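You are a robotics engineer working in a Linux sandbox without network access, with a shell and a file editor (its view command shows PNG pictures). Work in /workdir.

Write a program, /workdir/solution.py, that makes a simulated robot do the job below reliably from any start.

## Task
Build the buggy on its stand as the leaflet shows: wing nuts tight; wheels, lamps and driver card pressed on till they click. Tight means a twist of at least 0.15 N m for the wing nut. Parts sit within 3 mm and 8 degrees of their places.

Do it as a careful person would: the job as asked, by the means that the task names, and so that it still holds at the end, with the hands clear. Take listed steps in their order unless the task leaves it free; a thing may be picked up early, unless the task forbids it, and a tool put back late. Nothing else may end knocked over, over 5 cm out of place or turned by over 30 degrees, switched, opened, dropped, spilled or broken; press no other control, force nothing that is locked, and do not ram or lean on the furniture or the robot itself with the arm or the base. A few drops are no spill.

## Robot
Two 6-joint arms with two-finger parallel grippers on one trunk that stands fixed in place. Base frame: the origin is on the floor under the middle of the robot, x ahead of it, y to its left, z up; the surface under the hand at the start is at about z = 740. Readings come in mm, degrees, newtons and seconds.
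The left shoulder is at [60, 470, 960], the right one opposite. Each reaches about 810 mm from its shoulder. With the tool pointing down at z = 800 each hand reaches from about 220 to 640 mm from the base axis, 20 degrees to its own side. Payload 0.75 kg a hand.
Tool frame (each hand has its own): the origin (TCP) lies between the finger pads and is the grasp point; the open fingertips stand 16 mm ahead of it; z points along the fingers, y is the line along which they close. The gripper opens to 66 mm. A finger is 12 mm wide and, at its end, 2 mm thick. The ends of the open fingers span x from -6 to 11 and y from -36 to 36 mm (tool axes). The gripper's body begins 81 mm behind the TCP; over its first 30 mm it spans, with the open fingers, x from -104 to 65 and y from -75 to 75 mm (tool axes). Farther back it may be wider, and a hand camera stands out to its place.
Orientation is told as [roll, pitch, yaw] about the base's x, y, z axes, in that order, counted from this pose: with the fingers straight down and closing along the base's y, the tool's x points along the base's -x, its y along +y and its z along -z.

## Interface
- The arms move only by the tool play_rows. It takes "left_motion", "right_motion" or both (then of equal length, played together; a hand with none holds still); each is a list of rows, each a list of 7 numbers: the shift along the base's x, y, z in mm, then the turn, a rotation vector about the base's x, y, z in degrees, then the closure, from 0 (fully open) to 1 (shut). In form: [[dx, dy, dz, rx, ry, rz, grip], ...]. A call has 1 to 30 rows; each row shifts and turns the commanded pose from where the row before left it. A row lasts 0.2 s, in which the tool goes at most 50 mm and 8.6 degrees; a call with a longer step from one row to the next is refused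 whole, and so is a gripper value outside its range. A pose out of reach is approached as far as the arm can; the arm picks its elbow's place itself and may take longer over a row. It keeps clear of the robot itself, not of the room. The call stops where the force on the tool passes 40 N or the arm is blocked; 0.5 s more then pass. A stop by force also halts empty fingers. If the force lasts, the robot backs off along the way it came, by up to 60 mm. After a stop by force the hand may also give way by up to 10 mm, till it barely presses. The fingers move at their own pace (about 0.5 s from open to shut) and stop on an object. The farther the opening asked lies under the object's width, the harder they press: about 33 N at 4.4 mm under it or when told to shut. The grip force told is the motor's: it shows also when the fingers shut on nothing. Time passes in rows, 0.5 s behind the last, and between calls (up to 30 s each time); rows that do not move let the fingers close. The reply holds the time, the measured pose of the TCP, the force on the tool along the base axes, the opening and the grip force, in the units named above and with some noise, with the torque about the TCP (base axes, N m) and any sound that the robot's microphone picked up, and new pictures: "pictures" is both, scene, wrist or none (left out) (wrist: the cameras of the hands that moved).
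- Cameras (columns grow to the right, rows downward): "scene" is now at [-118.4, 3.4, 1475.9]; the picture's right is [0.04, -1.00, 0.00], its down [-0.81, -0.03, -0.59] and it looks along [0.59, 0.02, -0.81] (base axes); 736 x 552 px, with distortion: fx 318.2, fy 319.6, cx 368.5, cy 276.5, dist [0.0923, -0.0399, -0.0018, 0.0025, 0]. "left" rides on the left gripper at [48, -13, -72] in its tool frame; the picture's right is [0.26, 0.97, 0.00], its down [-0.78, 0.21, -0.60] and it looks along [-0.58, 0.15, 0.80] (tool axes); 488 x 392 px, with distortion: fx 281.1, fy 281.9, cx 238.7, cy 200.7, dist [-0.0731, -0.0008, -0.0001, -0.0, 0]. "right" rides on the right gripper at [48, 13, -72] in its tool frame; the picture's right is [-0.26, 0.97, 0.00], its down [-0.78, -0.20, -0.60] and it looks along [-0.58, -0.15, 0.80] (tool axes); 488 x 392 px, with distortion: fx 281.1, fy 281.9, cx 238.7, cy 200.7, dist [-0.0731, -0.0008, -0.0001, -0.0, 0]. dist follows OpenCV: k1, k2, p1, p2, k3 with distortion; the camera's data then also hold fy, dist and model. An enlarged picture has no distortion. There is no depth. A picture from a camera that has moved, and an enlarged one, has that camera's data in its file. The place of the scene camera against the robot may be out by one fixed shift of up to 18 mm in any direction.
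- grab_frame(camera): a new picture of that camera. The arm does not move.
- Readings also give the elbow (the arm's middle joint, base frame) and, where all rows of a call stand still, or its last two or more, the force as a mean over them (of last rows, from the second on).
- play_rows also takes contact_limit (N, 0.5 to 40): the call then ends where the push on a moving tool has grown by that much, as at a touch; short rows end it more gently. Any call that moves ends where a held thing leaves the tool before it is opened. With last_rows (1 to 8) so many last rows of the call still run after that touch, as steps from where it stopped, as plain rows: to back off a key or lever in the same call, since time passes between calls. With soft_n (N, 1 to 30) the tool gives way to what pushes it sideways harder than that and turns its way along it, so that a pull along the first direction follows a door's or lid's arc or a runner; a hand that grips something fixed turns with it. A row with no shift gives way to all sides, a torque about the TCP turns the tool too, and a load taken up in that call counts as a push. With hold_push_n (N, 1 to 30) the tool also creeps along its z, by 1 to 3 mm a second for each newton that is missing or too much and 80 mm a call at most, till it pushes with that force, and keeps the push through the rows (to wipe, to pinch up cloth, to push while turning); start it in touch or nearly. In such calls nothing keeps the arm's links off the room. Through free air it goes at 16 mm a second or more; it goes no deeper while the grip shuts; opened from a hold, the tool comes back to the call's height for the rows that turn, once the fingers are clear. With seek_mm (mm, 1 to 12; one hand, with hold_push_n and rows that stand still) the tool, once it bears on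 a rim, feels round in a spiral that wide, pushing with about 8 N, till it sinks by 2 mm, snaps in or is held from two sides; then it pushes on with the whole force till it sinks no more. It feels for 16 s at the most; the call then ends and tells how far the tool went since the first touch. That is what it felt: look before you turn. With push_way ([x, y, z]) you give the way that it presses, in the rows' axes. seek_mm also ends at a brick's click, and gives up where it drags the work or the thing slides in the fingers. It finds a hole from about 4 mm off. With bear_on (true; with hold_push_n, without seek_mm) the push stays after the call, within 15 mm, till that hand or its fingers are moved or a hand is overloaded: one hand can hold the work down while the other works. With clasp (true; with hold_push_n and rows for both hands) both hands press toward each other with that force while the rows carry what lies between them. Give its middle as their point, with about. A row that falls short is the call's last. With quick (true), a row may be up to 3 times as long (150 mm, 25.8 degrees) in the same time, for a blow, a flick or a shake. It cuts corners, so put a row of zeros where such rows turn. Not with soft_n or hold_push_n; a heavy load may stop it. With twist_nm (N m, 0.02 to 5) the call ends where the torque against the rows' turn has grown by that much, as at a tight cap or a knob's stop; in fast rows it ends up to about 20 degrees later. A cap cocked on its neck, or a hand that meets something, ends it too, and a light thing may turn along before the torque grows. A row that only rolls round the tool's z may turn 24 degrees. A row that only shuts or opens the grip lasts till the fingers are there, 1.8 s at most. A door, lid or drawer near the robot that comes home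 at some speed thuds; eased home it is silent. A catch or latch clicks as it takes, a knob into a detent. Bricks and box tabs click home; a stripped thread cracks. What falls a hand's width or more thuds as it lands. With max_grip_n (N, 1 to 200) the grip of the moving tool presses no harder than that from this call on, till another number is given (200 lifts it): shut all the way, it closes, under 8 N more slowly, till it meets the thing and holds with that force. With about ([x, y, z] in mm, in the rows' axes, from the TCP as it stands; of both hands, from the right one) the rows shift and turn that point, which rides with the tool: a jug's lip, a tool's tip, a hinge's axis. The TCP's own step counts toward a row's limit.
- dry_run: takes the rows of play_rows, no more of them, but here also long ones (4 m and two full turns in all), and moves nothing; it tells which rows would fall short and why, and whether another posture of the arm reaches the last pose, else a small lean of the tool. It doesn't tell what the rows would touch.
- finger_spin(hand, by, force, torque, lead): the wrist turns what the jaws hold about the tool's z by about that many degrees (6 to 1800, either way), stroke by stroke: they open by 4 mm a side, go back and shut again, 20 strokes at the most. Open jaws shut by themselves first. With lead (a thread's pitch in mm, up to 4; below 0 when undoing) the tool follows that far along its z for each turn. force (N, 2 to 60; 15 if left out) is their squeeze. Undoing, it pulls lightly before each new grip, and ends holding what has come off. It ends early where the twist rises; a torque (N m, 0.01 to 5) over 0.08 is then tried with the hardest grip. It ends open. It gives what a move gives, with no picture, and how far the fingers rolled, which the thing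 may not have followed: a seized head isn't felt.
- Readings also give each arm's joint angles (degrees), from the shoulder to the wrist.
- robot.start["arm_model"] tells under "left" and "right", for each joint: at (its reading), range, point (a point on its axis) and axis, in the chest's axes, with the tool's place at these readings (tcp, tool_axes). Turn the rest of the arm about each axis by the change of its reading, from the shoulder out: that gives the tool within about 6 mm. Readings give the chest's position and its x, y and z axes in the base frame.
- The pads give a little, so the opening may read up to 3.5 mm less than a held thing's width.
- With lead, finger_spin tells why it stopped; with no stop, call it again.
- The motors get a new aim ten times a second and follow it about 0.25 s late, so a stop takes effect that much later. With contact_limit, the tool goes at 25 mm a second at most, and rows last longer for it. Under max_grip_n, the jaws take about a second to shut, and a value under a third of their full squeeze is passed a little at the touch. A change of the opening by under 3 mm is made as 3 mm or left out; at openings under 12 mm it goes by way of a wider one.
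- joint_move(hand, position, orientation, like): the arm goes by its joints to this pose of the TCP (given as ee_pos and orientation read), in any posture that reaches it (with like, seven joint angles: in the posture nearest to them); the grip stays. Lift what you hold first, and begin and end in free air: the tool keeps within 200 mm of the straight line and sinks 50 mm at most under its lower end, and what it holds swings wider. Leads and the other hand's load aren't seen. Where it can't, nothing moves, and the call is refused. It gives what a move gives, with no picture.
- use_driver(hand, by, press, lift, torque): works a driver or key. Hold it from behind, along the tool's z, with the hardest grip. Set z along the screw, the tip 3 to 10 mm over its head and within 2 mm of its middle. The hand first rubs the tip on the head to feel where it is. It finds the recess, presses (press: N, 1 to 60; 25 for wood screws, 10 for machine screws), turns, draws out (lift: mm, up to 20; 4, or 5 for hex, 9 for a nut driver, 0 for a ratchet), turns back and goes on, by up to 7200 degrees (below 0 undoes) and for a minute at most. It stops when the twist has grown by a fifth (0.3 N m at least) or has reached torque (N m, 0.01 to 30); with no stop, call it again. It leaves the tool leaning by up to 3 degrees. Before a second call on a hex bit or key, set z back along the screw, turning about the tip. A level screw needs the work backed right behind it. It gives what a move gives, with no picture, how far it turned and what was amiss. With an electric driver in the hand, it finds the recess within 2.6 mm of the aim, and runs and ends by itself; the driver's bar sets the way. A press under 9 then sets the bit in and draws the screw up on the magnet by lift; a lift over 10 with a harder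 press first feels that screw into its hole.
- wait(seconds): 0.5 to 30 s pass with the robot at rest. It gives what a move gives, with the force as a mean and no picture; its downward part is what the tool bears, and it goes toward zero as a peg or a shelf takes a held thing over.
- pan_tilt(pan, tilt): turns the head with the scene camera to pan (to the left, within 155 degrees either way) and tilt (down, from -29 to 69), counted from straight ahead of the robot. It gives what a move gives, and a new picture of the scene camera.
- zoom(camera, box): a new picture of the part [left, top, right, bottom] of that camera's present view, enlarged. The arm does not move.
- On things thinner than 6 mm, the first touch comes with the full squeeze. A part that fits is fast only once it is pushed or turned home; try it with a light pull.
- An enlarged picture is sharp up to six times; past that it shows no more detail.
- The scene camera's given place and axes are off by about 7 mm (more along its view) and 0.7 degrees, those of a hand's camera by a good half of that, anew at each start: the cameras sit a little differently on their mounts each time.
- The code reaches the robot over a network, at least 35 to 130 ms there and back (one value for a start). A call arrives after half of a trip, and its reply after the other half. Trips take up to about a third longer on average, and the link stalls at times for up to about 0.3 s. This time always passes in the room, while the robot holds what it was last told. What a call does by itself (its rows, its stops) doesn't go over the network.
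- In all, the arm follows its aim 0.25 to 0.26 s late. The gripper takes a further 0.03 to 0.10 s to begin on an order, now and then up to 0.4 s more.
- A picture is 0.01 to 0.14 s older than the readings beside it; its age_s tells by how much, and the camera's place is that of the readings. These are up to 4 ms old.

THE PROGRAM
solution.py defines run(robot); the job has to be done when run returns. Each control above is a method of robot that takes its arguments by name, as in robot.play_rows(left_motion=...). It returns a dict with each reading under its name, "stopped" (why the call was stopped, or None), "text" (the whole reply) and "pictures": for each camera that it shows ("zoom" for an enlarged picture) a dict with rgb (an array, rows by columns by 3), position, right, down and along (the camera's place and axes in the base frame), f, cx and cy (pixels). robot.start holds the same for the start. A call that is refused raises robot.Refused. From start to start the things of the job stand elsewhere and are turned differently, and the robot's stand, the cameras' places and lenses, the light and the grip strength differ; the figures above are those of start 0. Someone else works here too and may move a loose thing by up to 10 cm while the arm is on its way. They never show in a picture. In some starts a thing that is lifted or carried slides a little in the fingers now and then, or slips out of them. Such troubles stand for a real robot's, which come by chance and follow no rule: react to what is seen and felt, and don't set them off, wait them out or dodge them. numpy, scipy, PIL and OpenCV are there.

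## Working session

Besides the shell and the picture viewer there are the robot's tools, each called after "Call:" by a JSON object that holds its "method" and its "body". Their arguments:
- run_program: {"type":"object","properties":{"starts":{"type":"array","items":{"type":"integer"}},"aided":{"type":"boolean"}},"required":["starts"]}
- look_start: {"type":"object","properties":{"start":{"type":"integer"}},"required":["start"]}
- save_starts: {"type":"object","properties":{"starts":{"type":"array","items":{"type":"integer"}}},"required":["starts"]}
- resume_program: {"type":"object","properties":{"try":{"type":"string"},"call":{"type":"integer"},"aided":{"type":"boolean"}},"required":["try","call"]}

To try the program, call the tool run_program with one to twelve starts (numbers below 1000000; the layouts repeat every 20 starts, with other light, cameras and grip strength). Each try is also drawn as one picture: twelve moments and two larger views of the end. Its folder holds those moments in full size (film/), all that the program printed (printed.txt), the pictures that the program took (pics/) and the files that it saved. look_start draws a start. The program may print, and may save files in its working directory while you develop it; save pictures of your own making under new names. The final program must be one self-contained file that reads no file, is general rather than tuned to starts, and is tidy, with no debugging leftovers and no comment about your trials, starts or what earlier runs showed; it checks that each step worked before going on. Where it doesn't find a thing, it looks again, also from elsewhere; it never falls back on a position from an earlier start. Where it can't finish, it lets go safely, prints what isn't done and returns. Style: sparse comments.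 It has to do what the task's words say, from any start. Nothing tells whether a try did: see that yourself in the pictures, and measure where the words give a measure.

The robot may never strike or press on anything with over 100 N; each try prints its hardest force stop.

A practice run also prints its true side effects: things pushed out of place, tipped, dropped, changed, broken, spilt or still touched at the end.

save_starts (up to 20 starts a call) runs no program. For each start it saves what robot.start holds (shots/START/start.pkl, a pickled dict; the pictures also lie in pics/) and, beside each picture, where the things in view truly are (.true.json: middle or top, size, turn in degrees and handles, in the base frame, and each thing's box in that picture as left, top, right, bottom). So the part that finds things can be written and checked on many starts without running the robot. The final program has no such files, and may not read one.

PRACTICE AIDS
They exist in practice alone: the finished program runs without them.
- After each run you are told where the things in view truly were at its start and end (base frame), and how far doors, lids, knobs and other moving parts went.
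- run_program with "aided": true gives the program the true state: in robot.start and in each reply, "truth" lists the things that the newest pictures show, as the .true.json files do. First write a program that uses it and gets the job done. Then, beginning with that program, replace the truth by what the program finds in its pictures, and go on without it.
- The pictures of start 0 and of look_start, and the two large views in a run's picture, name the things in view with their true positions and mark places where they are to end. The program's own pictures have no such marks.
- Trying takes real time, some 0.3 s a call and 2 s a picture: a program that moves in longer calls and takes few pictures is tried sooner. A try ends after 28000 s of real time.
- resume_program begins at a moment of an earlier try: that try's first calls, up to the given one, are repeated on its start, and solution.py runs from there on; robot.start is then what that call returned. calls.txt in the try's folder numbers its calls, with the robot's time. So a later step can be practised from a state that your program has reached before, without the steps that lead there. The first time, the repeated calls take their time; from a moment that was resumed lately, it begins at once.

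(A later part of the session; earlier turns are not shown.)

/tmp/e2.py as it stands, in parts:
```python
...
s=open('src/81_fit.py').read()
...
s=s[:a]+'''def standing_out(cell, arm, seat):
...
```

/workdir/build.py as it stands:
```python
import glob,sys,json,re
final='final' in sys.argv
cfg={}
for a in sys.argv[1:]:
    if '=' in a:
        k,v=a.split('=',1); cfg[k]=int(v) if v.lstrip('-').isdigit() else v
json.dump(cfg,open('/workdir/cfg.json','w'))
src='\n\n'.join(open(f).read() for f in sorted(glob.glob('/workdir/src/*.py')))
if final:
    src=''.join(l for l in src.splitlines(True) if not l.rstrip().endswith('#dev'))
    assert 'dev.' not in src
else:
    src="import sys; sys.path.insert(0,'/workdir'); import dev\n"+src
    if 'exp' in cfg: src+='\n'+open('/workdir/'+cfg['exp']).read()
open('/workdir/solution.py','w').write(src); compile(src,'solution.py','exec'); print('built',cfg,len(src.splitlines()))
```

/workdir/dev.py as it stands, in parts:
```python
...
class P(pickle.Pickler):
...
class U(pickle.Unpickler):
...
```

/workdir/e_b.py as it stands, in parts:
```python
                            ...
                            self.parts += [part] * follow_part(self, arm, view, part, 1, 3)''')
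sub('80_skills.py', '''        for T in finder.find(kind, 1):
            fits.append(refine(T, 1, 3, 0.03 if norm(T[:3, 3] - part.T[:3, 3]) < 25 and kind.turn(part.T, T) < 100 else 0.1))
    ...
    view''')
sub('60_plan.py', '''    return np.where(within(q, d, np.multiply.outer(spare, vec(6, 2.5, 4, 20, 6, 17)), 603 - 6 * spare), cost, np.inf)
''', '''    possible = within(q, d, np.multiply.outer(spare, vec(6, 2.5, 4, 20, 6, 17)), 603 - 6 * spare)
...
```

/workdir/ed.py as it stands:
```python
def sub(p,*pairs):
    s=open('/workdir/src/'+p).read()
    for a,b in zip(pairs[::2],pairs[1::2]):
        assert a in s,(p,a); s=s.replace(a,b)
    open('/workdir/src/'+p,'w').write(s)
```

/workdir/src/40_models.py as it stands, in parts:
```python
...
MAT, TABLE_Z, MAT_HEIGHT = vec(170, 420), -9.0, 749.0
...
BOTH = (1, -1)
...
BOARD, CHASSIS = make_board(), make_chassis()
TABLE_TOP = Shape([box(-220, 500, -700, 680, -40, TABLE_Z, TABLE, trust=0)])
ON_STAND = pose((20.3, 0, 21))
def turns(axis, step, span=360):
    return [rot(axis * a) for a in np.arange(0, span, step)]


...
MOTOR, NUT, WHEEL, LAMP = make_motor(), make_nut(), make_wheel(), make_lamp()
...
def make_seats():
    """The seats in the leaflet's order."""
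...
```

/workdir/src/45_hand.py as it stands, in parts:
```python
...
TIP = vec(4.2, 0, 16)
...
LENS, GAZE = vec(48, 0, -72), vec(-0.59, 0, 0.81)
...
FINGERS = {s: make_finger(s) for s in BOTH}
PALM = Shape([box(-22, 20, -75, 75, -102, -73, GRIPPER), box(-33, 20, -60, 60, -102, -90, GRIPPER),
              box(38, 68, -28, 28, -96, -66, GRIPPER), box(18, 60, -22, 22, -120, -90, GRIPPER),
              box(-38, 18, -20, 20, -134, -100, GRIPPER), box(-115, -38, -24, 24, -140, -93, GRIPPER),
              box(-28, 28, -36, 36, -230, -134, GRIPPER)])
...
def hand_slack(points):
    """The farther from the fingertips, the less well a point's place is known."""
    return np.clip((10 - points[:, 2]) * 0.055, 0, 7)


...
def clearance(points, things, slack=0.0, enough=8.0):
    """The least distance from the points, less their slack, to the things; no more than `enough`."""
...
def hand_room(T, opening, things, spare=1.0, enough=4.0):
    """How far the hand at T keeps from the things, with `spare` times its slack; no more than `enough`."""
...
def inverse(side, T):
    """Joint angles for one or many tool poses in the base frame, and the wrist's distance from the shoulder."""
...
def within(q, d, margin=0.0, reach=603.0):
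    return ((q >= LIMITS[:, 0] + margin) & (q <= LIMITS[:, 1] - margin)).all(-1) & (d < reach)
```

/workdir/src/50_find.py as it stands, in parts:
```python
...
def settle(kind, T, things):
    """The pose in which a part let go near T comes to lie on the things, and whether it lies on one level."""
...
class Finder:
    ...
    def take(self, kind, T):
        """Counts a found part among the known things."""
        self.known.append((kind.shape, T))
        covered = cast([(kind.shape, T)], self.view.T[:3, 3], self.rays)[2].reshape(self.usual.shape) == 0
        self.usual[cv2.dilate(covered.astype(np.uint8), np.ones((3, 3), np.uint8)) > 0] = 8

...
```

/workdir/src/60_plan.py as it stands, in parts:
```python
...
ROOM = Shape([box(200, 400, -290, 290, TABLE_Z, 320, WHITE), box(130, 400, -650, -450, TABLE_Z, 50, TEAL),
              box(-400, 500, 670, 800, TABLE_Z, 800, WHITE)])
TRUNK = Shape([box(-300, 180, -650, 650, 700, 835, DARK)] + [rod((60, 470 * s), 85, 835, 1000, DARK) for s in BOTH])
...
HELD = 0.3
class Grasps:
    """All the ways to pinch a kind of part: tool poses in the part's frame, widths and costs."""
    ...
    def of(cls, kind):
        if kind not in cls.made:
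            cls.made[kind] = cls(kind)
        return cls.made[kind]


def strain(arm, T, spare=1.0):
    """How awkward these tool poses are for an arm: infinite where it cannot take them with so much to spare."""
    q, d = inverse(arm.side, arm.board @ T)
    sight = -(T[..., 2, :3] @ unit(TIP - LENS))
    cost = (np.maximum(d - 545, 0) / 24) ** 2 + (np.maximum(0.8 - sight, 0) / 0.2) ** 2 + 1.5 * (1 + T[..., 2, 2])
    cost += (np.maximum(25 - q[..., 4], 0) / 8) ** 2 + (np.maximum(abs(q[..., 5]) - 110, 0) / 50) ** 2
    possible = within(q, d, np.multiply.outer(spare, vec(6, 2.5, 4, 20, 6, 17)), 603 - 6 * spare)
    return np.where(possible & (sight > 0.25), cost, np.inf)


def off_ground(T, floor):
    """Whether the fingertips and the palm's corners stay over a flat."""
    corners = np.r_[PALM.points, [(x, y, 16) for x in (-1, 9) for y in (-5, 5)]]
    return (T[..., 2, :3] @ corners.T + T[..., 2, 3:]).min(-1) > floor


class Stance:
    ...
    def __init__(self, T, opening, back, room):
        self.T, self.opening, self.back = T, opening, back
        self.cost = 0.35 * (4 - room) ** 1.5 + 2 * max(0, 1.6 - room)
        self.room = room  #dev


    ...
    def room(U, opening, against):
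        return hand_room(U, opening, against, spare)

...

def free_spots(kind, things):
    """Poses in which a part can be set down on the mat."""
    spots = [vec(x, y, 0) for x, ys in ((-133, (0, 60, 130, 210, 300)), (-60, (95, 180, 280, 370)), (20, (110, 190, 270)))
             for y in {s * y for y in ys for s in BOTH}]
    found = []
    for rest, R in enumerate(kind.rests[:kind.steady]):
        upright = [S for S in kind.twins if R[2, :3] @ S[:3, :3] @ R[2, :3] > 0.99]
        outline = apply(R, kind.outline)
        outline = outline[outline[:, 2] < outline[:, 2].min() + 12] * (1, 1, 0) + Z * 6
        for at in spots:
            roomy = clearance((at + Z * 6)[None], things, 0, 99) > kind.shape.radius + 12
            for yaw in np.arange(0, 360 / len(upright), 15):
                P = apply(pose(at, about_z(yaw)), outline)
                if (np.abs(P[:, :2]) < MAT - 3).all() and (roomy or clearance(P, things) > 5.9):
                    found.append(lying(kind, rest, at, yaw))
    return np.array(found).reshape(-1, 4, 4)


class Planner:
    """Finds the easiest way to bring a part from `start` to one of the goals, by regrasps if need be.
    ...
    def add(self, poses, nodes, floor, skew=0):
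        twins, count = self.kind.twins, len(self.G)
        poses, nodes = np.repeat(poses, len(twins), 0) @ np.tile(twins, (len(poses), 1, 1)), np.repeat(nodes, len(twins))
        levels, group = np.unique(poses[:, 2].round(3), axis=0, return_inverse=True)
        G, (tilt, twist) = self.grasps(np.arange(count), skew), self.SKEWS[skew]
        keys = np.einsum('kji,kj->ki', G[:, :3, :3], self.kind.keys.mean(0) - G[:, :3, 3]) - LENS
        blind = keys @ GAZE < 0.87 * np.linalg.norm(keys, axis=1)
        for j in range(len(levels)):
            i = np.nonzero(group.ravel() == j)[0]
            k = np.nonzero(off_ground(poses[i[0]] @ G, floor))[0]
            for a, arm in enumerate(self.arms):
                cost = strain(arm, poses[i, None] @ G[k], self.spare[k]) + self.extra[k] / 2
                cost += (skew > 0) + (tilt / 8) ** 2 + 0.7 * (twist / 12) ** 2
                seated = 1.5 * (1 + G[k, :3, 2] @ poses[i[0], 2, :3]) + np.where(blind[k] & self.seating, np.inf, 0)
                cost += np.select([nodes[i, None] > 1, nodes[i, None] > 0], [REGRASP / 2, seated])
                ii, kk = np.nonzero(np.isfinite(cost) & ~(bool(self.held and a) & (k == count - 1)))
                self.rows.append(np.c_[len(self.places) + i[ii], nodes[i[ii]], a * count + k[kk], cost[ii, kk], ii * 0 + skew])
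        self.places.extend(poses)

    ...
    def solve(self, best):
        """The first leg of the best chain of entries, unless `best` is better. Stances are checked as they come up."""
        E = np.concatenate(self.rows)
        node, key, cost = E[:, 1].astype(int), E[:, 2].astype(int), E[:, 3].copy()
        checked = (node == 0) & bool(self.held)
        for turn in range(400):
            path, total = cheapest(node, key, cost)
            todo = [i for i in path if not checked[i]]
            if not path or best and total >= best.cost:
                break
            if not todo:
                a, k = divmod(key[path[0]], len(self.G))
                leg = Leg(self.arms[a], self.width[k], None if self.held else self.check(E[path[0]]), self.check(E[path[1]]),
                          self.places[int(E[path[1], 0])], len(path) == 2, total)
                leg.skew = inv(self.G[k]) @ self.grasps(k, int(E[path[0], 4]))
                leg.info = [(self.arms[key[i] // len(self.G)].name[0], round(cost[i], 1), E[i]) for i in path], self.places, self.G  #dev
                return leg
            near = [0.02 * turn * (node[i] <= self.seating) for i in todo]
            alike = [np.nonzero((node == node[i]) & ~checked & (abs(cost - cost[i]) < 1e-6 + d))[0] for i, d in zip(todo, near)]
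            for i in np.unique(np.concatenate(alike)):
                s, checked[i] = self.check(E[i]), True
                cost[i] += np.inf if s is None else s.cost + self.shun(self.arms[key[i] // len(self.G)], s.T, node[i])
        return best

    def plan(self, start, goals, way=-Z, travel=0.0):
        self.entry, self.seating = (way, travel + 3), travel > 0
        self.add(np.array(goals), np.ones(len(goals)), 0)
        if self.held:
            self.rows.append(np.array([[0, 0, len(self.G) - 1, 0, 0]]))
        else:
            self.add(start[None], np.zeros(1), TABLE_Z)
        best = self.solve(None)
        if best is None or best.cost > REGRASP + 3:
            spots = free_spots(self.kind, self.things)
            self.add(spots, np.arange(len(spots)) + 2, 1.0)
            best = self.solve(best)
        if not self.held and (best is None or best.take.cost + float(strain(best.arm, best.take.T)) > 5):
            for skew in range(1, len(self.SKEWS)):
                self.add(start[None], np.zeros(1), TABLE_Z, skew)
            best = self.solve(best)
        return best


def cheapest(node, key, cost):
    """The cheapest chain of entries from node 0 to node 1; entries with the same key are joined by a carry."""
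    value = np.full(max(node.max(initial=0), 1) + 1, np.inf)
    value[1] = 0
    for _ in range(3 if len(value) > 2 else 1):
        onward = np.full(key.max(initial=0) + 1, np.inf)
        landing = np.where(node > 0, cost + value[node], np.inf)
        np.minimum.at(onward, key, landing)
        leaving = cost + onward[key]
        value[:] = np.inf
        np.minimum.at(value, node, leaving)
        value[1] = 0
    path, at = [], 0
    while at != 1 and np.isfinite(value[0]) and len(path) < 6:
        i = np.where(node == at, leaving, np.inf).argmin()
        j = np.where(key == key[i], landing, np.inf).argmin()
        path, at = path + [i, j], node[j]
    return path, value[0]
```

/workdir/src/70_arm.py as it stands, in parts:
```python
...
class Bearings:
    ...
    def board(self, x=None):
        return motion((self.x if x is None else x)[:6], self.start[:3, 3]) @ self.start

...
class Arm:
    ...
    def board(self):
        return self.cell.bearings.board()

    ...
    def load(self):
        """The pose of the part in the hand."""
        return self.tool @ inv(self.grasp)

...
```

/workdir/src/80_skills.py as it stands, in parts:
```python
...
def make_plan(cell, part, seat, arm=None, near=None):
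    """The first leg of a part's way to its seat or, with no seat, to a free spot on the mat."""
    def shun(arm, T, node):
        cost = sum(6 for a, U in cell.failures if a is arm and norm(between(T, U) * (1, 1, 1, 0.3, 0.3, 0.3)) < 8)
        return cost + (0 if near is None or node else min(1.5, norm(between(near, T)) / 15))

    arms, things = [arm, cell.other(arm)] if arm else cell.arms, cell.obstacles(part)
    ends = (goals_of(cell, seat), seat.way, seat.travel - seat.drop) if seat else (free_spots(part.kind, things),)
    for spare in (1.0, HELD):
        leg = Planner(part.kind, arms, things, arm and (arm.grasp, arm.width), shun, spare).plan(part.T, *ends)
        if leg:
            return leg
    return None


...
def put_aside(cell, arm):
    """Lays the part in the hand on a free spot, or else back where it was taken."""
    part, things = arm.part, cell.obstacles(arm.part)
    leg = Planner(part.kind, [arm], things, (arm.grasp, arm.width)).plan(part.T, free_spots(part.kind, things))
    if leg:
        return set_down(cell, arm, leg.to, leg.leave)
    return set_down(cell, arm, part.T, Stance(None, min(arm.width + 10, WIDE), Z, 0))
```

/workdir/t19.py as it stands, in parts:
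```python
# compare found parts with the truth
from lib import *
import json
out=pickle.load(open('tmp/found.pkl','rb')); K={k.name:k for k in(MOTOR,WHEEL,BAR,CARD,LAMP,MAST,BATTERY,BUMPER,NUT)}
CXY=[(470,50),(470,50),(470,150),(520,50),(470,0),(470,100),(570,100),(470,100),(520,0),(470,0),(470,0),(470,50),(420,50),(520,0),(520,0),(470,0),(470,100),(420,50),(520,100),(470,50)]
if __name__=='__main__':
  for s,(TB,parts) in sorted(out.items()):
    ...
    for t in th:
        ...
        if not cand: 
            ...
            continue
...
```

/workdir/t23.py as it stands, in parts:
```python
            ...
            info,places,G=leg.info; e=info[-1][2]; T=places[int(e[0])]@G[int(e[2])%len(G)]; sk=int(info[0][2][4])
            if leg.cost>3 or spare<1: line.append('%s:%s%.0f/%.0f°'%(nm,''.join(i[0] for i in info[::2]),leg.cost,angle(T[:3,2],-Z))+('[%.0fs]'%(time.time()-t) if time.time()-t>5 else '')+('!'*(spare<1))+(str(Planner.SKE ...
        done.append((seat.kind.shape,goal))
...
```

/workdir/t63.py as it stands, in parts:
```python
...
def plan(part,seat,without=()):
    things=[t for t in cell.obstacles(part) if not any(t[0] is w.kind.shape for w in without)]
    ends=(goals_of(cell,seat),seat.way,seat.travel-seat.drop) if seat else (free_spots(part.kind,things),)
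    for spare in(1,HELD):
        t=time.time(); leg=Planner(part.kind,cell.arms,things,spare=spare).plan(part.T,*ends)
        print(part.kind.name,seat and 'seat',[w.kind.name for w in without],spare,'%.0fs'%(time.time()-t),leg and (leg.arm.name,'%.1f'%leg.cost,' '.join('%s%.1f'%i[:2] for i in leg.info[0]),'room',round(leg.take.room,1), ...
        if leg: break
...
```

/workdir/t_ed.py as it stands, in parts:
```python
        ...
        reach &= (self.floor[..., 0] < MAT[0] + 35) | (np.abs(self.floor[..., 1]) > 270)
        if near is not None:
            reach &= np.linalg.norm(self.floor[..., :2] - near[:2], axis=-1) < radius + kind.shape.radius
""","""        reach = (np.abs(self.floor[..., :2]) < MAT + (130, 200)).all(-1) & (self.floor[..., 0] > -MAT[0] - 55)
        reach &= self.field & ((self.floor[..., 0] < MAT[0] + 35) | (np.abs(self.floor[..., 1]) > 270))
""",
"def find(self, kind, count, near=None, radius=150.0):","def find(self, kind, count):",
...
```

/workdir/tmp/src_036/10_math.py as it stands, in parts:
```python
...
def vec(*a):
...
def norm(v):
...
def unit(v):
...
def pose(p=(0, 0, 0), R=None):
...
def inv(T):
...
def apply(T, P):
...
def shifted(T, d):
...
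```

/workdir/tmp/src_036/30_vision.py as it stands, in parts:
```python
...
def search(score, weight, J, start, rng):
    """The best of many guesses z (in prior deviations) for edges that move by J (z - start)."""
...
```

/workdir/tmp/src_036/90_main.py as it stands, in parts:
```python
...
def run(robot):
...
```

```bash
cd /workdir; cat > e_c.py <<'EOF'
from ed import sub
sub('60_plan.py', '''def free_spots(kind, things):
    """Poses in which a part can be set down on the mat."""
''', '''def free_spots(kind, things, near=None):
    """Poses in which a part can be set down on the mat; with `near`, only at a few roomy spots near that point."""
''', '''    found = []
    for rest, R in enumerate(kind.rests[:kind.steady]):''', '''    if near is not None:
        others = [apply(T, shape.centre) for shape, T in things if shape.radius < 60]
        spots = sorted(spots, key=lambda at: norm(at - near) + 10 * max([0] + [80 - norm(at - p) for p in others]))[:5]
    found = []
    for rest, R in enumerate(kind.rests[:kind.steady]):''', '''            roomy = clearance((at + Z * 6)[None], things, 0, 99) > kind.shape.radius + 12
''', '', '''(roomy or clearance(P, things) > 5.9)''', '''clearance(P, things) > 5.9''')
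sub('80_skills.py', '(free_spots(part.kind, things),)', '(free_spots(part.kind, things, part.centre),)', 'plan(part.T, free_spots(part.kind, things))', 'plan(part.T, free_spots(part.kind, things, part.centre))')
EOF
PYTHONPATH=. python e_c.py; sed -i 's/(free_spots(part.kind,things),)/(free_spots(part.kind,things,part.centre),)/' t63.py; cat > t66.py <<'EOF'
from t63 import *
plan(bat,None)
EOF
./r t66.py | tail -1; (./r t23.py 0 1 2:70:22 3:73 4:74 5:59 6:140 7:59 8:124 9:74 > tmp/p1.txt 2>&1 &) ; timeout 560 ./r t23.py 10:74 11 12 13:124 14:124 15:74 16:59 17 18:109 19 > tmp/p2.txt 2>&1; cat tmp/p1.txt tmp/p2.txt
```

```text
battery None [] 1 27s ('right', '5.0', 'r3.8 r1.1', 'room', 1.8, array([ 0.16, -0.71,  0.68]), 'lean', 47, np.float64(31.2))
0 [465  50] 17s rrmot:rl7/38° rwnut:l4/60° fwnut:l4/60° llam:rl12/52°[8s] rlam:r7/52° dcar:r9/52° bat:r3/45° fmas:r3/53°
1 [465  50] 22s rrmot:r5/38° rwnut:l5/60° fwnut:lr9/60° llam:rl12/52°[7s] ? dcar:r13/52°[10s] bat:r4/45° fmas:r3/53°
2:70:22 [395 128] 21s rrmot:rl6/15° frmot:l6/23° rwnut:l9/45° fwnut:l5/60° llam:ll12/52°[11s] rlam:r9/45° dcar:rl15/52°[5s] bat:r4/45° fmas:r4/60°
3:73 [442  50] 31s rrmot:r4/38° rwnut:l5/60° fwnut:lr9/60° llam:ll19/52°[10s] rlam:rl14/52°[7s] dcar:rl15/52°[8s]
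4:74 [391   0] 60s rwnut:l4/60° fwnut:l4/60° llam:rr15/52°[28s]! rlam:rl17/52°[22s]! dcar:rr16/52°[7s]
5:59 [406 100] 20s rrmot:rl6/15° frmot:r4/23° rwnut:ll10/60° fwnut:ll10/60° llam:l6/52° rlam:rl16/45° dcar:rl15/52° bat:rl5/0° fmas:r3/60°
6:140 [425 100] 19s rrmot:rl6/15° frmot:r5/23° rwnut:l4/60° fwnut:l4/60° bum:l10/22°(-16, 0) llam:rl12/52° rlam:r8/52° dcar:rl15/52°[7s] bat:r4/45° fmas:r4/53°
7:59 [406 100] 21s rrmot:rl6/15° frmot:r4/23° rwnut:l5/60° fwnut:l5/60° bum:l9/34° llam:rl12/52° rlam:rl15/45°[6s] dcar:rl15/52°[6s] fmas:r3/60°
8:124 [391   0] 53s rwnut:l5/60° fwnut:l5/60° llam:r15/45°[14s](-16, 12) rlam:r15/45°[9s](-16, 12) dcar:r12/52°[26s](-8, -24)
9:74 [391   0] 32s rwnut:ll10/60° fwnut:l5/60° llam:rr16/52°[11s]! ? dcar:r12/52°[15s](-8, 0)
10:74 [391   0] 66s rwnut:l4/60° fwnut:l4/60° llam:r18/45°[19s](16, -24) rlam:rl18/52°[9s]! dcar:r10/52°[29s]!(-8, -12)
11 [465  50] 27s rrmot:r5/38° rwnut:ll10/60° fwnut:lr9/60° bum:l9/34°(-8, 0) llam:rl12/52° rlam:rl16/52° dcar:rl15/52°[8s] bat:r5/38° fmas:r3/53°
12 [415  50] 15s rwnut:l5/60° fwnut:ll10/60° llam:rl17/52°[6s] rlam:r8/45° dcar:r8/52°
13:124 [391   0] 75s rwnut:l4/60° fwnut:l4/60° llam:r19/45°[17s](16, -24) rlam:r19/45°[5s](-16, 24) dcar:NONE
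14:124 [391   0] 147s rwnut:ll9/60° fwnut:ll10/60° llam:NONE rlam:rl17/52°[19s]! dcar:NONE
15:74 [391   0] 57s rwnut:l5/60° fwnut:ll10/60° llam:rr15/52°[32s]! rlam:rl16/52°[18s]! dcar:r7/52°
16:59 [406 100] 30s rrmot:rl6/15° frmot:r4/23° rwnut:ll10/60° fwnut:ll24/60°[10s](-16, 0) llam:rl12/52° rlam:rl17/45° dcar:rl15/52° fmas:r4/53°
17 [415  50] 25s rwnut:lr10/60° fwnut:lr10/60° llam:ll13/52°[9s] rlam:rl20/45°[5s] dcar:r9/52°
18:109 [406 100] 40s rrmot:rl6/22° frmot:r4/23° rwnut:NONE fwnut:NONE llam:ll12/52°[9s] rlam:rl15/45°[12s] dcar:rl16/52° ? fmas:r3/60°
19 [465  50] 21s rrmot:r5/38° rwnut:l7/60°(-8, 0) fwnut:l5/60° llam:rl16/52°[6s] rlam:rl12/52°[8s] dcar:r10/52° bat:r5/52° fmas:r3/53°
```

```bash
cd /workdir; cat > t67.py <<'EOF'
from lib import *
from t19 import CXY,K
import sys,time,lib
class FA:
    def __init__(s,name,side,B): s.name,s.side,s.board=name,side,B
out=pickle.load(open('tmp/found.pkl','rb'))
def scene(a,idx):
    s,*sl=map(int,a.split(':')); sl=vec(*(sl+[0,0])[:2],0)
    B=pose(vec(CXY[s][0]-5,CXY[s][1],749)-sl); arms=[FA('left',1,B),FA('right',-1,B)]
    base=[(BOARD,np.eye(4))]
    parts=[[K[n],settle(K[n],T,base)[0] if n in('bumper','lamp') else T] for n,T in out[s][1]]; done=[]
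    for p in parts:
        if (abs(apply(p[1],p[0].shape.centre)[:2])>MAT).any(): p[1]=settle(p[0],shifted(p[1],sl),base)[0]
    for i,seat in enumerate(make_seats()):
        c=[p for p in parts if p[0] is seat.kind]; goal=ON_STAND@seat.T
        p=min(c,key=lambda p:norm(p[1][:3,3]-goal[:3,3])); parts=[x for x in parts if x is not p]
        things=[(BOARD,np.eye(4)),(CHASSIS,ON_STAND),(TABLE_TOP,pose(sl)),(ROOM,pose(sl)),(TRUNK,inv(B))]+done+[(k.shape,T) for k,T in parts]
        if i==idx: return seat,arms,things,p[1],[shifted(goal,Z*seat.drop)@pose(R=R) for R in turns(Z,15,180 if seat.kind is NUT else 1)],parts
        done.append((seat.kind.shape,goal))
if __name__=='__main__':
  for a in sys.argv[1:]:
    a,idx=a.split('/'); seat,arms,things,T,goals,parts=scene(a,int(idx)); c=apply(T,seat.kind.shape.centre)
    print(a,seat.name,c,'z',T[:3,2],'base',apply(arms[0].board,c),[(k.name,apply(U,k.shape.centre).round()) for k,U in parts if norm(apply(U,k.shape.centre)-c)<90])
    g=Grasps.of(seat.kind); P=T@seat.kind.twins; U=(P[:,None]@g.G).reshape(-1,4,4); W=np.tile(g.width,len(P)); ok=off_ground(U,TABLE_Z)
    for arm in arms:
        q,d=inverse(arm.side,arm.board@U); w=within(q,d,HELD*vec(6,2.5,4,20,6,17),603)&ok; sight=-(U[:,2,:3]@unit(TIP-LENS))
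        r=[(round(sight[i],2),round(hand_room(U[i],W[i]+5,things,HELD),1),round(hand_room(shifted(U[i],Z*8),W[i]+1,things,HELD),1)) for i in np.nonzero(w)[0]]
        print('  ',arm.name,ok.sum(),w.sum(),[tuple(map(float,x)) for x in sorted(r,key=lambda x:-x[1])[:8]])
EOF
./r t67.py 13:124/15 14:124/13 14:124/15 18:109/6 4:74/13 15:74/13 10:74/15 9:74/13
```

```text
13:124 driver card [-112.74 -285.42   10.07] z [-0.5   0.83 -0.25] base [ 278.26 -285.42  759.07] []
   left 356 0 []
   right 356 356 [(0.65, 4.0, 4.0), (0.74, 4.0, 4.0), (0.82, 4.0, 4.0), (0.89, 4.0, 4.0), (0.94, 4.0, 4.0), (0.75, 4.0, 4.0), (0.66, 4.0, 4.0), (1.0, 4.0, 4.0)]
14:124 left lamp [-62.63 -37.08   6.94] z [ 0.74 -0.67 -0.  ] base [328.37 -37.08 755.94] []
   left 1084 646 [(0.63, -5.1, -5.2), (0.91, -5.1, -5.2), (0.91, -5.1, -5.2), (0.63, -5.1, -5.2), (0.72, -5.2, -4.9), (0.72, -5.2, -4.9), (0.95, -5.5, -6.0), (0.95, -5.5, -6.0)]
   right 1084 600 [(0.71, -4.0, -2.7), (0.39, -4.0, -2.5), (0.39, -4.0, -2.5), (0.71, -4.0, -2.7), (0.69, -4.2, -2.9), (0.69, -4.2, -2.9), (0.46, -4.7, -2.9), (0.46, -4.7, -2.9)]
14:124 driver card [ -85.19 -393.55    6.  ] z [-1.    0.08 -0.01] base [ 305.81 -393.55  755.  ] []
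   left 340 0 []
   right 340 228 [(0.9, 4.0, 4.0), (0.95, 4.0, 4.0), (0.83, 4.0, 4.0), (0.89, 4.0, 4.0), (0.83, 4.0, 4.0), (0.94, 4.0, 4.0), (0.9, 4.0, 4.0), (0.95, 4.0, 4.0)]
18:109 rear wing nut [-66.46 287.27   5.85] z [-0.94 -0.33  0.  ] base [339.54 387.27 754.85] [('bumper', array([-72., 340.,  10.])), ('wing nut', array([-91., 360.,   6.]))]
   left 60 56 [(0.75, -5.3, -5.1), (0.75, -5.3, -5.1), (0.66, -5.4, -5.3), (0.66, -5.4, -5.3), (0.55, -5.6, -5.4), (0.55, -5.6, -5.4), (0.9, -5.7, -4.7), (0.83, -5.7, -4.9)]
   right 60 0 []
4:74 left lamp [-121.42 -184.57    6.94] z [-0.91  0.42 -0.  ] base [ 269.58 -184.57  755.94] []
   left 1084 46 [(0.65, -0.6, 4.0), (0.65, -0.6, 4.0), (0.57, -1.1, 4.0), (0.57, -1.1, 4.0), (0.59, -2.0, -3.1), (0.59, -2.0, -3.1), (0.63, -2.7, -2.7), (0.63, -2.7, -2.7)]
   right 1084 736 [(0.9, 4.0, 4.0), (0.95, 4.0, 4.0), (0.75, 4.0, 4.0), (0.83, 4.0, 4.0), (0.9, 4.0, 4.0), (0.83, 4.0, 4.0), (0.98, 4.0, 4.0), (0.95, 4.0, 4.0)]
15:74 left lamp [ 44.9  -80.31   6.94] z [0.42 0.91 0.  ] base [435.9  -80.31 755.94] []
   left 1084 280 [(0.72, -0.5, 1.8), (0.72, -0.5, 1.8), (1.0, -0.8, 2.0), (1.0, -0.8, 2.0), (1.0, -0.8, 2.0), (1.0, -0.8, 2.0), (1.0, -0.8, 2.0), (1.0, -0.8, 2.0)]
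   right 1084 772 [(0.75, 4.0, 4.0), (0.83, 4.0, 4.0), (0.9, 4.0, 4.0), (0.98, 4.0, 4.0), (0.95, 4.0, 4.0), (0.9, 4.0, 4.0), (0.95, 4.0, 4.0), (0.98, 4.0, 4.0)]
10:74 driver card [ -69.27 -279.93    5.99] z [-0.7  -0.72  0.01] base [ 321.73 -279.93  754.99] [('battery', array([-109., -348.,   24.]))]
   left 340 0 []
   right 340 196 [(0.89, 4.0, 4.0), (0.94, 4.0, 4.0), (0.83, 4.0, 4.0), (0.9, 4.0, 4.0), (0.83, 4.0, 4.0), (0.95, 4.0, 4.0), (0.89, 4.0, 4.0), (0.94, 4.0, 4.0)]
9:74 left lamp [ 149.79 -382.27    6.94] z [ 0.91 -0.41  0.  ] base [ 540.79 -382.27  755.94] [('flag mast', array([ 117., -355.,   52.]))]
   left 1084 0 []
   right 1084 884 [(0.9, 4.0, 4.0), (0.83, 4.0, 4.0), (0.75, 4.0, 4.0), (0.75, 4.0, 4.0), (0.83, 4.0, 4.0), (0.9, 4.0, 4.0), (0.66, 3.6, 4.0), (0.66, 3.6, 4.0)]
```

```bash
cd /workdir; cat > t68.py <<'EOF'
from t67 import *
import collections
a,idx=sys.argv[1].split('/'); seat,arms,things,T,goals,parts=scene(a,int(idx))
old=lib.cheapest; N=[0]
def ch(*a):
    N[0]+=1; p,t=old(*a)
    if N[0]%50==0: print('  turn',N[0],'%.1f'%t,len(a[0]),[(int(a[0][i]),'%.1f'%a[2][i]) for i in p])
    return p,t
lib.cheapest=ch
for spare in (1,HELD):
    t=time.time(); P=Planner(seat.kind,arms,things,spare=spare); leg=P.plan(T,goals,seat.way,seat.travel-seat.drop)
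    print(spare,leg and leg.cost,leg and [(x[0],x[1]) for x in leg.info[0]],N,'%.0fs'%(time.time()-t),collections.Counter((min(k[1],2),v is not None) for k,v in P.seen.items()))
    if leg: break
EOF
./r t68.py 13:124/15; ./r t68.py 14:124/15;  ./r t68.py 4:74/13
```

```text
  turn 50 11.3 93594 [(0, '0.0'), (348, '2.6'), (348, '6.3'), (1, '2.4')]
  turn 100 11.5 93594 [(0, '0.1'), (36, '2.6'), (36, '6.7'), (1, '2.2')]
  turn 150 11.6 93594 [(0, '0.0'), (21, '2.7'), (21, '6.7'), (1, '2.2')]
  turn 200 11.8 93594 [(0, '0.1'), (392, '2.6'), (392, '7.0'), (1, '2.2')]
  turn 250 12.0 93594 [(0, '0.1'), (400, '2.6'), (400, '7.1'), (1, '2.2')]
  turn 300 12.2 93594 [(0, '0.1'), (93, '2.6'), (93, '7.3'), (1, '2.2')]
  turn 350 12.4 93594 [(0, '0.1'), (184, '2.6'), (184, '7.6'), (1, '2.2')]
  turn 400 12.6 93594 [(0, '0.1'), (184, '2.8'), (184, '7.6'), (1, '2.2')]
  turn 450 11.3 99886 [(0, '0.0'), (348, '2.6'), (348, '6.3'), (1, '2.4')]
  turn 500 11.5 99886 [(0, '0.1'), (36, '2.6'), (36, '6.7'), (1, '2.2')]
  turn 550 11.6 99886 [(0, '0.0'), (21, '2.7'), (21, '6.7'), (1, '2.2')]
  turn 600 11.8 99886 [(0, '0.1'), (392, '2.6'), (392, '7.0'), (1, '2.2')]
  turn 650 12.0 99886 [(0, '0.1'), (400, '2.6'), (400, '7.1'), (1, '2.2')]
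  turn 700 12.2 99886 [(0, '0.1'), (93, '2.6'), (93, '7.3'), (1, '2.2')]
  turn 750 12.4 99886 [(0, '0.1'), (184, '2.6'), (184, '7.6'), (1, '2.2')]
  turn 800 12.6 99886 [(0, '0.1'), (184, '2.8'), (184, '7.6'), (1, '2.2')]
1 None None [804] 23s Counter({(0, True): 1105, (0, False): 880, (2, True): 688, (2, False): 554, (1, True): 212, (1, False): 22})
  turn 850 10.3 104682 [(0, '0.1'), (15, '2.6'), (15, '6.2'), (1, '1.4')]
  turn 900 10.6 104682 [(0, '0.0'), (232, '2.6'), (232, '6.6'), (1, '1.4')]
  turn 950 10.9 104682 [(0, '0.0'), (210, '2.6'), (210, '6.9'), (1, '1.4')]
  turn 1000 11.2 104682 [(0, '0.1'), (4, '2.6'), (4, '6.7'), (1, '1.8')]
  turn 1050 11.4 104682 [(0, '0.0'), (217, '2.6'), (217, '7.3'), (1, '1.4')]
  turn 1100 11.5 104682 [(0, '0.1'), (12, '2.8'), (12, '6.8'), (1, '1.8')]
  turn 1150 11.7 104682 [(0, '0.1'), (187, '2.6'), (187, '7.6'), (1, '1.4')]
  turn 1200 12.0 104682 [(0, '0.1'), (32, '2.6'), (32, '7.6'), (1, '1.8')]
  turn 1250 10.3 111596 [(0, '0.1'), (15, '2.6'), (15, '6.2'), (1, '1.4')]
  turn 1300 10.6 111596 [(0, '0.0'), (232, '2.6'), (232, '6.6'), (1, '1.4')]
  turn 1350 10.9 111596 [(0, '0.0'), (210, '2.6'), (210, '6.9'), (1, '1.4')]
  turn 1400 11.2 111596 [(0, '0.1'), (4, '2.6'), (4, '6.7'), (1, '1.8')]
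  turn 1450 11.4 111596 [(0, '0.0'), (217, '2.6'), (217, '7.3'), (1, '1.4')]
  turn 1500 11.5 111596 [(0, '0.1'), (12, '2.8'), (12, '6.8'), (1, '1.8')]
  turn 1550 11.7 111596 [(0, '0.1'), (187, '2.6'), (187, '7.6'), (1, '1.4')]
  turn 1600 12.0 111596 [(0, '0.1'), (32, '2.6'), (32, '7.6'), (1, '1.8')]
0.3 None None [1608] 24s Counter({(0, True): 1648, (0, False): 1042, (2, True): 798, (2, False): 474, (1, True): 218, (1, False): 10})
  turn 50 13.2 93402 [(0, '1.9'), (356, '2.6'), (356, '6.3'), (1, '2.4')]
  turn 100 13.4 93402 [(0, '1.5'), (178, '3.0'), (178, '6.8'), (1, '2.2')]
  turn 150 13.6 93402 [(0, '1.5'), (394, '3.0'), (394, '6.9'), (1, '2.2')]
  turn 200 13.7 93402 [(0, '1.9'), (241, '2.6'), (241, '6.9'), (1, '2.4')]
  turn 250 13.9 93402 [(0, '1.5'), (166, '3.8'), (166, '6.2'), (1, '2.4')]
  turn 300 14.1 93402 [(0, '1.7'), (158, '3.7'), (158, '6.3'), (1, '2.4')]
  turn 350 14.3 93402 [(0, '1.8'), (323, '3.5'), (323, '6.8'), (1, '2.2')]
  turn 400 14.5 93402 [(0, '2.2'), (179, '2.7'), (179, '7.5'), (1, '2.2')]
  turn 450 13.1 97934 [(0, '1.6'), (4, '3.0'), (4, '6.3'), (1, '2.4')]
  turn 500 13.4 97934 [(0, '1.9'), (358, '2.6'), (358, '6.5'), (1, '2.4')]
  turn 550 13.5 97934 [(0, '1.6'), (175, '3.0'), (175, '6.8'), (1, '2.2')]
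  turn 600 13.7 97934 [(0, '1.9'), (86, '2.6'), (86, '6.8'), (1, '2.4')]
  turn 650 13.9 97934 [(0, '1.5'), (158, '3.8'), (158, '6.2'), (1, '2.4')]
  turn 700 14.0 97934 [(0, '1.5'), (193, '3.0'), (193, '7.3'), (1, '2.2')]
  turn 750 14.2 97934 [(0, '1.6'), (348, '3.0'), (348, '7.5'), (1, '2.2')]
  turn 800 14.5 97934 [(0, '1.6'), (232, '3.0'), (232, '7.8'), (1, '2.2')]
1 None None [804] 19s Counter({(0, False): 1180, (0, True): 744, (2, True): 705, (2, False): 484, (1, True): 212, (1, False): 22})
  turn 850 12.2 104586 [(0, '1.5'), (177, '3.0'), (177, '6.3'), (1, '1.4')]
  turn 900 12.5 104586 [(0, '1.6'), (146, '3.0'), (146, '6.6'), (1, '1.4')]
  turn 950 12.9 104586 [(0, '1.6'), (27, '3.0'), (27, '6.9'), (1, '1.4')]
  turn 1000 13.1 104586 [(0, '1.9'), (239, '2.6'), (239, '7.1'), (1, '1.4')]
  turn 1050 13.2 104586 [(0, '1.9'), (191, '2.7'), (191, '7.2'), (1, '1.4')]
  turn 1100 13.4 104586 [(0, '1.9'), (169, '3.2'), (169, '6.9'), (1, '1.4')]
  turn 1150 13.6 104586 [(0, '1.6'), (33, '3.0'), (33, '7.7'), (1, '1.4')]
  turn 1200 13.9 104586 [(0, '1.6'), (74, '3.0'), (74, '7.5'), (1, '1.8')]
  turn 1250 12.1 110618 [(0, '1.9'), (177, '2.6'), (177, '6.2'), (1, '1.4')]
  turn 1300 12.4 110618 [(0, '1.9'), (35, '2.6'), (35, '6.5'), (1, '1.4')]
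  turn 1350 12.7 110618 [(0, '1.9'), (170, '2.6'), (170, '6.8'), (1, '1.4')]
  turn 1400 13.0 110618 [(0, '1.5'), (12, '3.0'), (12, '6.7'), (1, '1.8')]
  turn 1450 13.2 110618 [(0, '2.5'), (31, '3.0'), (31, '6.2'), (1, '1.4')]
  turn 1500 13.4 110618 [(0, '1.9'), (202, '2.6'), (202, '7.5'), (1, '1.4')]
  turn 1550 13.5 110618 [(0, '1.6'), (406, '3.0'), (406, '7.2'), (1, '1.8')]
  turn 1600 13.8 110618 [(0, '1.6'), (45, '3.0'), (45, '7.5'), (1, '1.8')]
0.3 None None [1611] 24s Counter({(0, False): 1529, (0, True): 1401, (2, True): 800, (2, False): 402, (1, True): 232, (1, False): 10})
  turn 50 15.9 401818 [(0, '8.5'), (1, '7.4')]
1 None None [56] 20s Counter({(0, False): 3387, (0, True): 942, (1, True): 323, (1, False): 140, (2, True): 28, (2, False): 20})
  turn 100 14.6 433774 [(0, '0.1'), (219, '2.6'), (219, '6.4'), (1, '5.6')]
  turn 150 14.9 433774 [(0, '0.1'), (203, '2.6'), (203, '6.6'), (1, '5.6')]
  turn 200 14.9 433774 [(0, '0.1'), (274, '2.6'), (274, '6.7'), (1, '5.6')]
  turn 250 15.0 433774 [(0, '0.1'), (393, '3.0'), (393, '6.3'), (1, '5.6')]
  turn 300 15.1 433774 [(0, '0.1'), (477, '2.6'), (477, '6.8'), (1, '5.6')]
0.3 15.093163358117778 [('r', np.float64(0.1)), ('r', np.float64(2.6)), ('r', np.float64(6.8)), ('r', np.float64(5.6))] [300] 7s Counter({(2, False): 256, (2, True): 252, (1, True): 96, (1, False): 72, (0, False): 43, (0, True): 21})
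```

```bash
cd /workdir; cat > e_d.py <<'EOF'
from ed import sub
sub('60_plan.py', '''def off_ground(T, floor):
    """Whether the fingertips and the palm's corners stay over a flat."""
    corners = np.r_[PALM.points, [(x, y, 16) for x in (-1, 9) for y in (-5, 5)]]
    return (T[..., 2, :3] @ corners.T + T[..., 2, 3:]).min(-1) > floor
''', '''def lowest(T, opening, spare):
    """The level of the hand's lowest corner, less its slack, for many poses."""
    parts = [(PALM.points, 0)] + [(FINGERS[s].points, s * T[:, 2, 1] * opening / 2) for s in BOTH]
    return T[:, 2, 3] + np.min([(T[:, 2, :3] @ P.T - np.outer(spare, hand_slack(P))).min(1) + aside for P, aside in parts], 0)


def cramp(room):
    """The cost of having only so much room."""
    return 0.35 * np.maximum(4 - room, 0) ** 1.5 + 2 * np.maximum(1.6 - room, 0)
''', '''        self.T, self.opening, self.back = T, opening, back
        self.cost = 0.35 * (4 - room) ** 1.5 + 2 * max(0, 1.6 - room)
''', '''        self.T, self.opening, self.back, self.cost = T, opening, back, cramp(room)
''', '''            k = np.nonzero(off_ground(poses[i[0]] @ G, floor))[0]
''', '''            room = lowest(poses[i[0]] @ G, self.width + 5, self.spare) - floor
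            k = np.nonzero(room > 0.7 * self.spare)[0]
''', '''cost[ii, kk], ii * 0 + skew])''', '''cost[ii, kk], ii * 0 + skew,
                                       cramp(room[k[kk]])])''',
'''E[:, 2].astype(int), E[:, 3].copy()''', '''E[:, 2].astype(int), E[:, 3] + E[:, 5]''',
'''            path, total = cheapest(node, key, cost)
            todo = [i for i in path if not checked[i]]
''', '''            # The longer the search, the less is hoped of what has not been checked.
            path = cheapest(node, key, cost + 0.01 * turn * ~checked)
            todo, total = [i for i in path if not checked[i]], cost[path].sum()
''', '''                cost[i] += np.inf if s is None else s.cost''', '''                cost[i] = np.inf if s is None else E[i, 3] + s.cost''',
'''[[0, 0, len(self.G) - 1, 0, 0]]''', '''[[0, 0, len(self.G) - 1, 0, 0, 0]]''',
'''        self.add(np.array(goals), np.ones(len(goals)), 0)
''', '''        floor = 0 if (abs(apply(start, self.kind.shape.centre)[:2]) < MAT - 25).all() else TABLE_Z
        self.add(np.array(goals), np.ones(len(goals)), 0)
''', '''self.add(start[None], np.zeros(1), TABLE_Z)''', '''self.add(start[None], np.zeros(1), floor)''',
'''np.zeros(1), TABLE_Z, skew)''', '''np.zeros(1), floor, skew)''', '''np.arange(len(spots)) + 2, 1.0)''', '''np.arange(len(spots)) + 2, 0)''',
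'''    return path, value[0]''', '''    return path''')
EOF
PYTHONPATH=. python e_d.py; sed -i 's/p,t=old(\*a)/p=old(*a); t=a[2][p].sum()/; s/return p,t/return p/' t68.py;  ./r t68.py 13:124/15; ./r t68.py 14:124/15;  ./r t68.py 4:74/13; ./r t66.py | tail -1
```

```text
  turn 50 14.4 99814 [(0, '0.4'), (178, '4.3'), (178, '7.6'), (1, '2.2')]
1 14.454728330376632 [('r', np.float64(0.7)), ('r', np.float64(4.1)), ('r', np.float64(7.5)), ('r', np.float64(2.2))] [66] 2s Counter({(2, False): 94, (2, True): 46, (0, True): 33, (1, False): 8, (1, True): 8, (0, False): 5})
1 15.246953118675897 [('r', np.float64(1.5)), ('r', np.float64(4.1)), ('r', np.float64(7.5)), ('r', np.float64(2.2))] [27] 1s Counter({(2, True): 37, (2, False): 28, (1, False): 8, (1, True): 8, (0, True): 1})
1 None None [29] 5s Counter({(0, False): 197, (0, True): 163, (1, True): 157, (1, False): 127, (2, True): 16, (2, False): 9})
0.3 15.096371759163354 [('r', np.float64(0.1)), ('r', np.float64(2.6)), ('r', np.float64(6.8)), ('r', np.float64(5.6))] [46] 2s Counter({(1, True): 92, (1, False): 62, (2, True): 22, (2, False): 9, (0, True): 6, (0, False): 2})
battery None [] 1 30s ('right', '5.9', 'r5.3 r0.6', 'room', 4.0, array([0., 0., 1.]), 'lean', 35, np.float64(36.2))
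```

```bash
cd /workdir; sed -i 's/(sight > 0.25)/(sight > 0.1)/' src/60_plan.py; ./r t68.py 4:74/13; cat > t66.py <<'EOF'
from t63 import *
import cProfile,pstats
cProfile.run('plan(bat,None)','tmp/prof'); pstats.Stats('tmp/prof').sort_stats('cumtime').print_stats(12)
EOF
./r t66.py | grep -E "battery N|src/|ncalls"
```

```text
1 18.415388641944066 [('r', np.float64(0.1)), ('r', np.float64(2.6)), ('r', np.float64(4.1)), ('r', np.float64(11.7))] [30] 3s Counter({(1, False): 135, (1, True): 130, (2, False): 34, (2, True): 30, (0, True): 10, (0, False): 7})
battery None [] 1 37s ('right', '5.9', 'r5.3 r0.6', 'room', 4.0, array([0., 0., 1.]), 'lean', 35, np.float64(36.2))
   ncalls  tottime  percall  cumtime  percall filename:lineno(function)
        1    0.001    0.001   37.313   37.313 /workdir/src/60_plan.py:195(plan)
        3    0.085    0.028   36.619   12.206 /workdir/src/60_plan.py:170(solve)
    27816    0.171    0.000   36.340    0.001 /workdir/src/60_plan.py:161(check)
     5375    0.078    0.000   35.591    0.007 /workdir/src/60_plan.py:71(stance)
    34420    0.704    0.000   34.707    0.001 /workdir/src/45_hand.py:62(hand_room)
    34036    0.027    0.000   34.603    0.001 /workdir/src/60_plan.py:73(room)
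    64034    9.405    0.000   29.950    0.000 /workdir/src/45_hand.py:42(clearance)
    23323    0.073    0.000   17.844    0.001 /workdir/src/60_plan.py:84(<genexpr>)
```

```bash
cd /workdir; cat > e_e.py <<'EOF'
from ed import sub
sub('60_plan.py', '''            near = [0.02 * turn * (node[i] <= self.seating) for i in todo]
            alike = [np.nonzero((node == node[i]) & ~checked & (abs(cost - cost[i]) < 1e-6 + d))[0] for i, d in zip(todo, near)]
            for i in np.unique(np.concatenate(alike)):
''', '''            alike = [np.nonzero((node == node[i]) & ~checked & (abs(cost - cost[i]) < 1e-6 + 0.02 * turn))[0][:24]
                     for i in todo if node[i] <= self.seating]
            for i in np.unique(np.concatenate(alike + [todo])):
''')
EOF
PYTHONPATH=. python e_e.py; ./r t66.py | grep -E "battery N"; python - <<'EOF'
s=open('/workdir/t23.py').read()
s=s.replace("+('[%.0fs]'","+('s%.1f'%-(T[2,:3]@unit(TIP-LENS)) if -(T[2,:3]@unit(TIP-LENS))<.55 else '')+('p%.1f'%-(leg.take.T[2,:3]@unit(TIP-LENS)) if -(leg.take.T[2,:3]@unit(TIP-LENS))<.4 else '')+('[%.0fs]'").replace("if leg.cost>3 or spare<1","if leg.cost>6 or spare<1")
open('/workdir/t23.py','w').write(s)
EOF
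(./r t23.py 0 1 2:70:22 3:73 4:74 5:59 6:140 7:59 8:124 9:74 > tmp/p1.txt 2>&1 &) ; timeout 560 ./r t23.py 10:74 11 12 13:124 14:124 15:74 16:59 17 18:109 19 > tmp/p2.txt 2>&1; sleep 5; cat tmp/p1.txt tmp/p2.txt
```

```text
battery None [] 1 3s ('right', '6.1', 'r5.5 r0.6', 'room', 4.0, array([0., 0., 1.]), 'lean', 30, np.float64(36.2))
0 [465  50] 8s rrmot:rl7/38° llam:rl12/52° rlam:r7/52° dcar:r9/52°
1 [465  50] 5s fwnut:lr9/60° llam:rl12/52° ? dcar:r13/52°p0.3
2:70:22 [395 128] 8s rrmot:rl6/15° frmot:l6/23° rwnut:ll10/60° llam:ll12/52° rlam:r9/45°s0.3 dcar:rl15/52°
3:73 [442  50] 6s fwnut:lr9/60° llam:ll19/52° rlam:rl14/52° dcar:rl15/52°
4:74 [391   0] 13s llam:rr18/52°s0.2 rlam:rr20/52°s0.2 dcar:rr16/52°
5:59 [406 100] 10s rwnut:ll10/60° fwnut:ll10/60° llam:l6/52° rlam:rl16/45° dcar:rl15/52°
6:140 [425 100] 7s bum:l10/22°(-16, 0) llam:rl12/52° rlam:r8/52° dcar:rl15/52°
7:59 [406 100] 7s bum:l9/34° llam:rl12/52° rlam:rl15/45° dcar:rl15/52°
8:124 [391   0] 8s llam:r13/52°s0.2 rlam:r13/52°s0.2 dcar:rr14/52°
9:74 [391   0] 8s rwnut:ll10/60° llam:rr19/52°s0.2 ? dcar:r13/52°s0.2
10:74 [391   0] 19s llam:rr19/52°s0.2 rlam:rr20/52°s0.2 dcar:rr15/52°
11 [465  50] 6s rwnut:ll10/60° fwnut:lr9/60° bum:l9/34°(-8, 0) llam:rr12/52° rlam:rl16/52° dcar:r14/52°s0.2
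12 [415  50] 8s fwnut:ll10/60° llam:rl17/52° rlam:r8/45°s0.3 dcar:r8/52°
13:124 [391   0] 15s llam:rr18/52°s0.2 rlam:r17/38°p0.2[6s] dcar:rr13/52°
14:124 [391   0] 47s rwnut:ll9/60° fwnut:ll10/60° llam:NONE rlam:rr19/52°s0.2 dcar:rr15/52°
15:74 [391   0] 10s fwnut:ll11/60° llam:rr18/52°s0.2 rlam:rr18/52°s0.2 dcar:r7/52°
16:59 [406 100] 9s rwnut:ll10/60° fwnut:ll25/60°p0.3(-16, 0) llam:rl12/52° rlam:rl17/45° dcar:rl15/52°
17 [415  50] 7s rwnut:lr10/60° fwnut:lr10/60° llam:ll14/52° rlam:rl20/45° dcar:r9/52°
18:109 [406 100] 15s rrmot:rl6/15° rwnut:NONE fwnut:NONE llam:ll12/52° rlam:rl15/45° dcar:rl16/52° ?
19 [465  50] 5s rwnut:l7/60°(-8, 0) llam:rl16/52° rlam:rl12/52° dcar:r10/52°
```

```bash
cd /workdir; cat > t69.py <<'EOF'
from lib import *
import re
for d in sorted(glob.glob('runs/03[4-6]*')):
    L=open(d+'/log.txt').read(); out=[]; last=None
    for f in sorted(glob.glob(d+'/dbg/*_ins.pkl')+glob.glob(d+'/dbg/*_held.pkl')):
        s=pickle.load(open(f,'rb')); k=s['movers'][0][0][:4]; n=int(os.path.basename(f)[:4]); tag=f[-7:-4]
        if k not in('LAMP','CARD') or last==(k,tag): continue
        last=(k,tag)
        m=re.search(r'^%d \d+s chassis \[.*\] (\S+) (\S+)'%n,L,re.M); g=s['T'][:3,2]
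        out.append('%s%s%d:%.2f'%(k[0],tag[0],n,-g[2])+(' q%s/%.0f'%(m[1],float(m[2])) if m else ''))
    print(d[5:],' '.join(out))
EOF
./r t69.py
```

```text
034_start11 
034_start14 Le25:0.93
034_start6 Le25:0.81 Li782:0.95 q0.49/312 Le809:0.30 Li830:0.93 q0.50/317 Ce889:0.82
034_start9 
035_start27 Le26:0.81 Li811:0.94 q0.55/214 Le838:0.81 Li862:0.11 q0.48/132 Ce887:0.74 Ci904:0.94 q0.55/265
035_start29 Le766:0.81 Li786:0.95 q0.54/308 Le812:0.80 Li831:0.94 q0.56/252 Ce857:0.29 Ci860:0.94 q0.50/254
035_start31 
035_start34 Le25:0.93
036_start21 Le676:0.72 Li694:0.94 q0.53/310 Le719:0.80 Li737:0.94 q0.58/306 Ce761:0.28 Ci764:0.95 q0.53/255
036_start26 Le28:0.81 Li762:0.94 q0.51/246 Le789:0.81 Li826:0.94 q0.56/325 Ce857:0.82 Ci875:0.95 q0.55/272
036_start33 Le785:0.96 Li788:0.14 q0.56/160 Le818:0.99 Li820:0.14 q0.52/148 Ce852:0.27 Ci855:0.94 q0.52/273
036_start38 Le709:0.81 Li727:0.97 q0.54/229 Le752:0.81 Li772:0.97 q0.51/127 Ce822:0.17 Ci842:0.94 q0.55/246
```

```bash
cd /workdir; python build.py seats=12,15,16,17 bad=2 tries=4 cap=1500; rm -rf tmp/src_037; cp -r src tmp/src_037
```

```text
built {'seats': '12,15,16,17', 'bad': 2, 'tries': 4, 'cap': 1500} 2566
```

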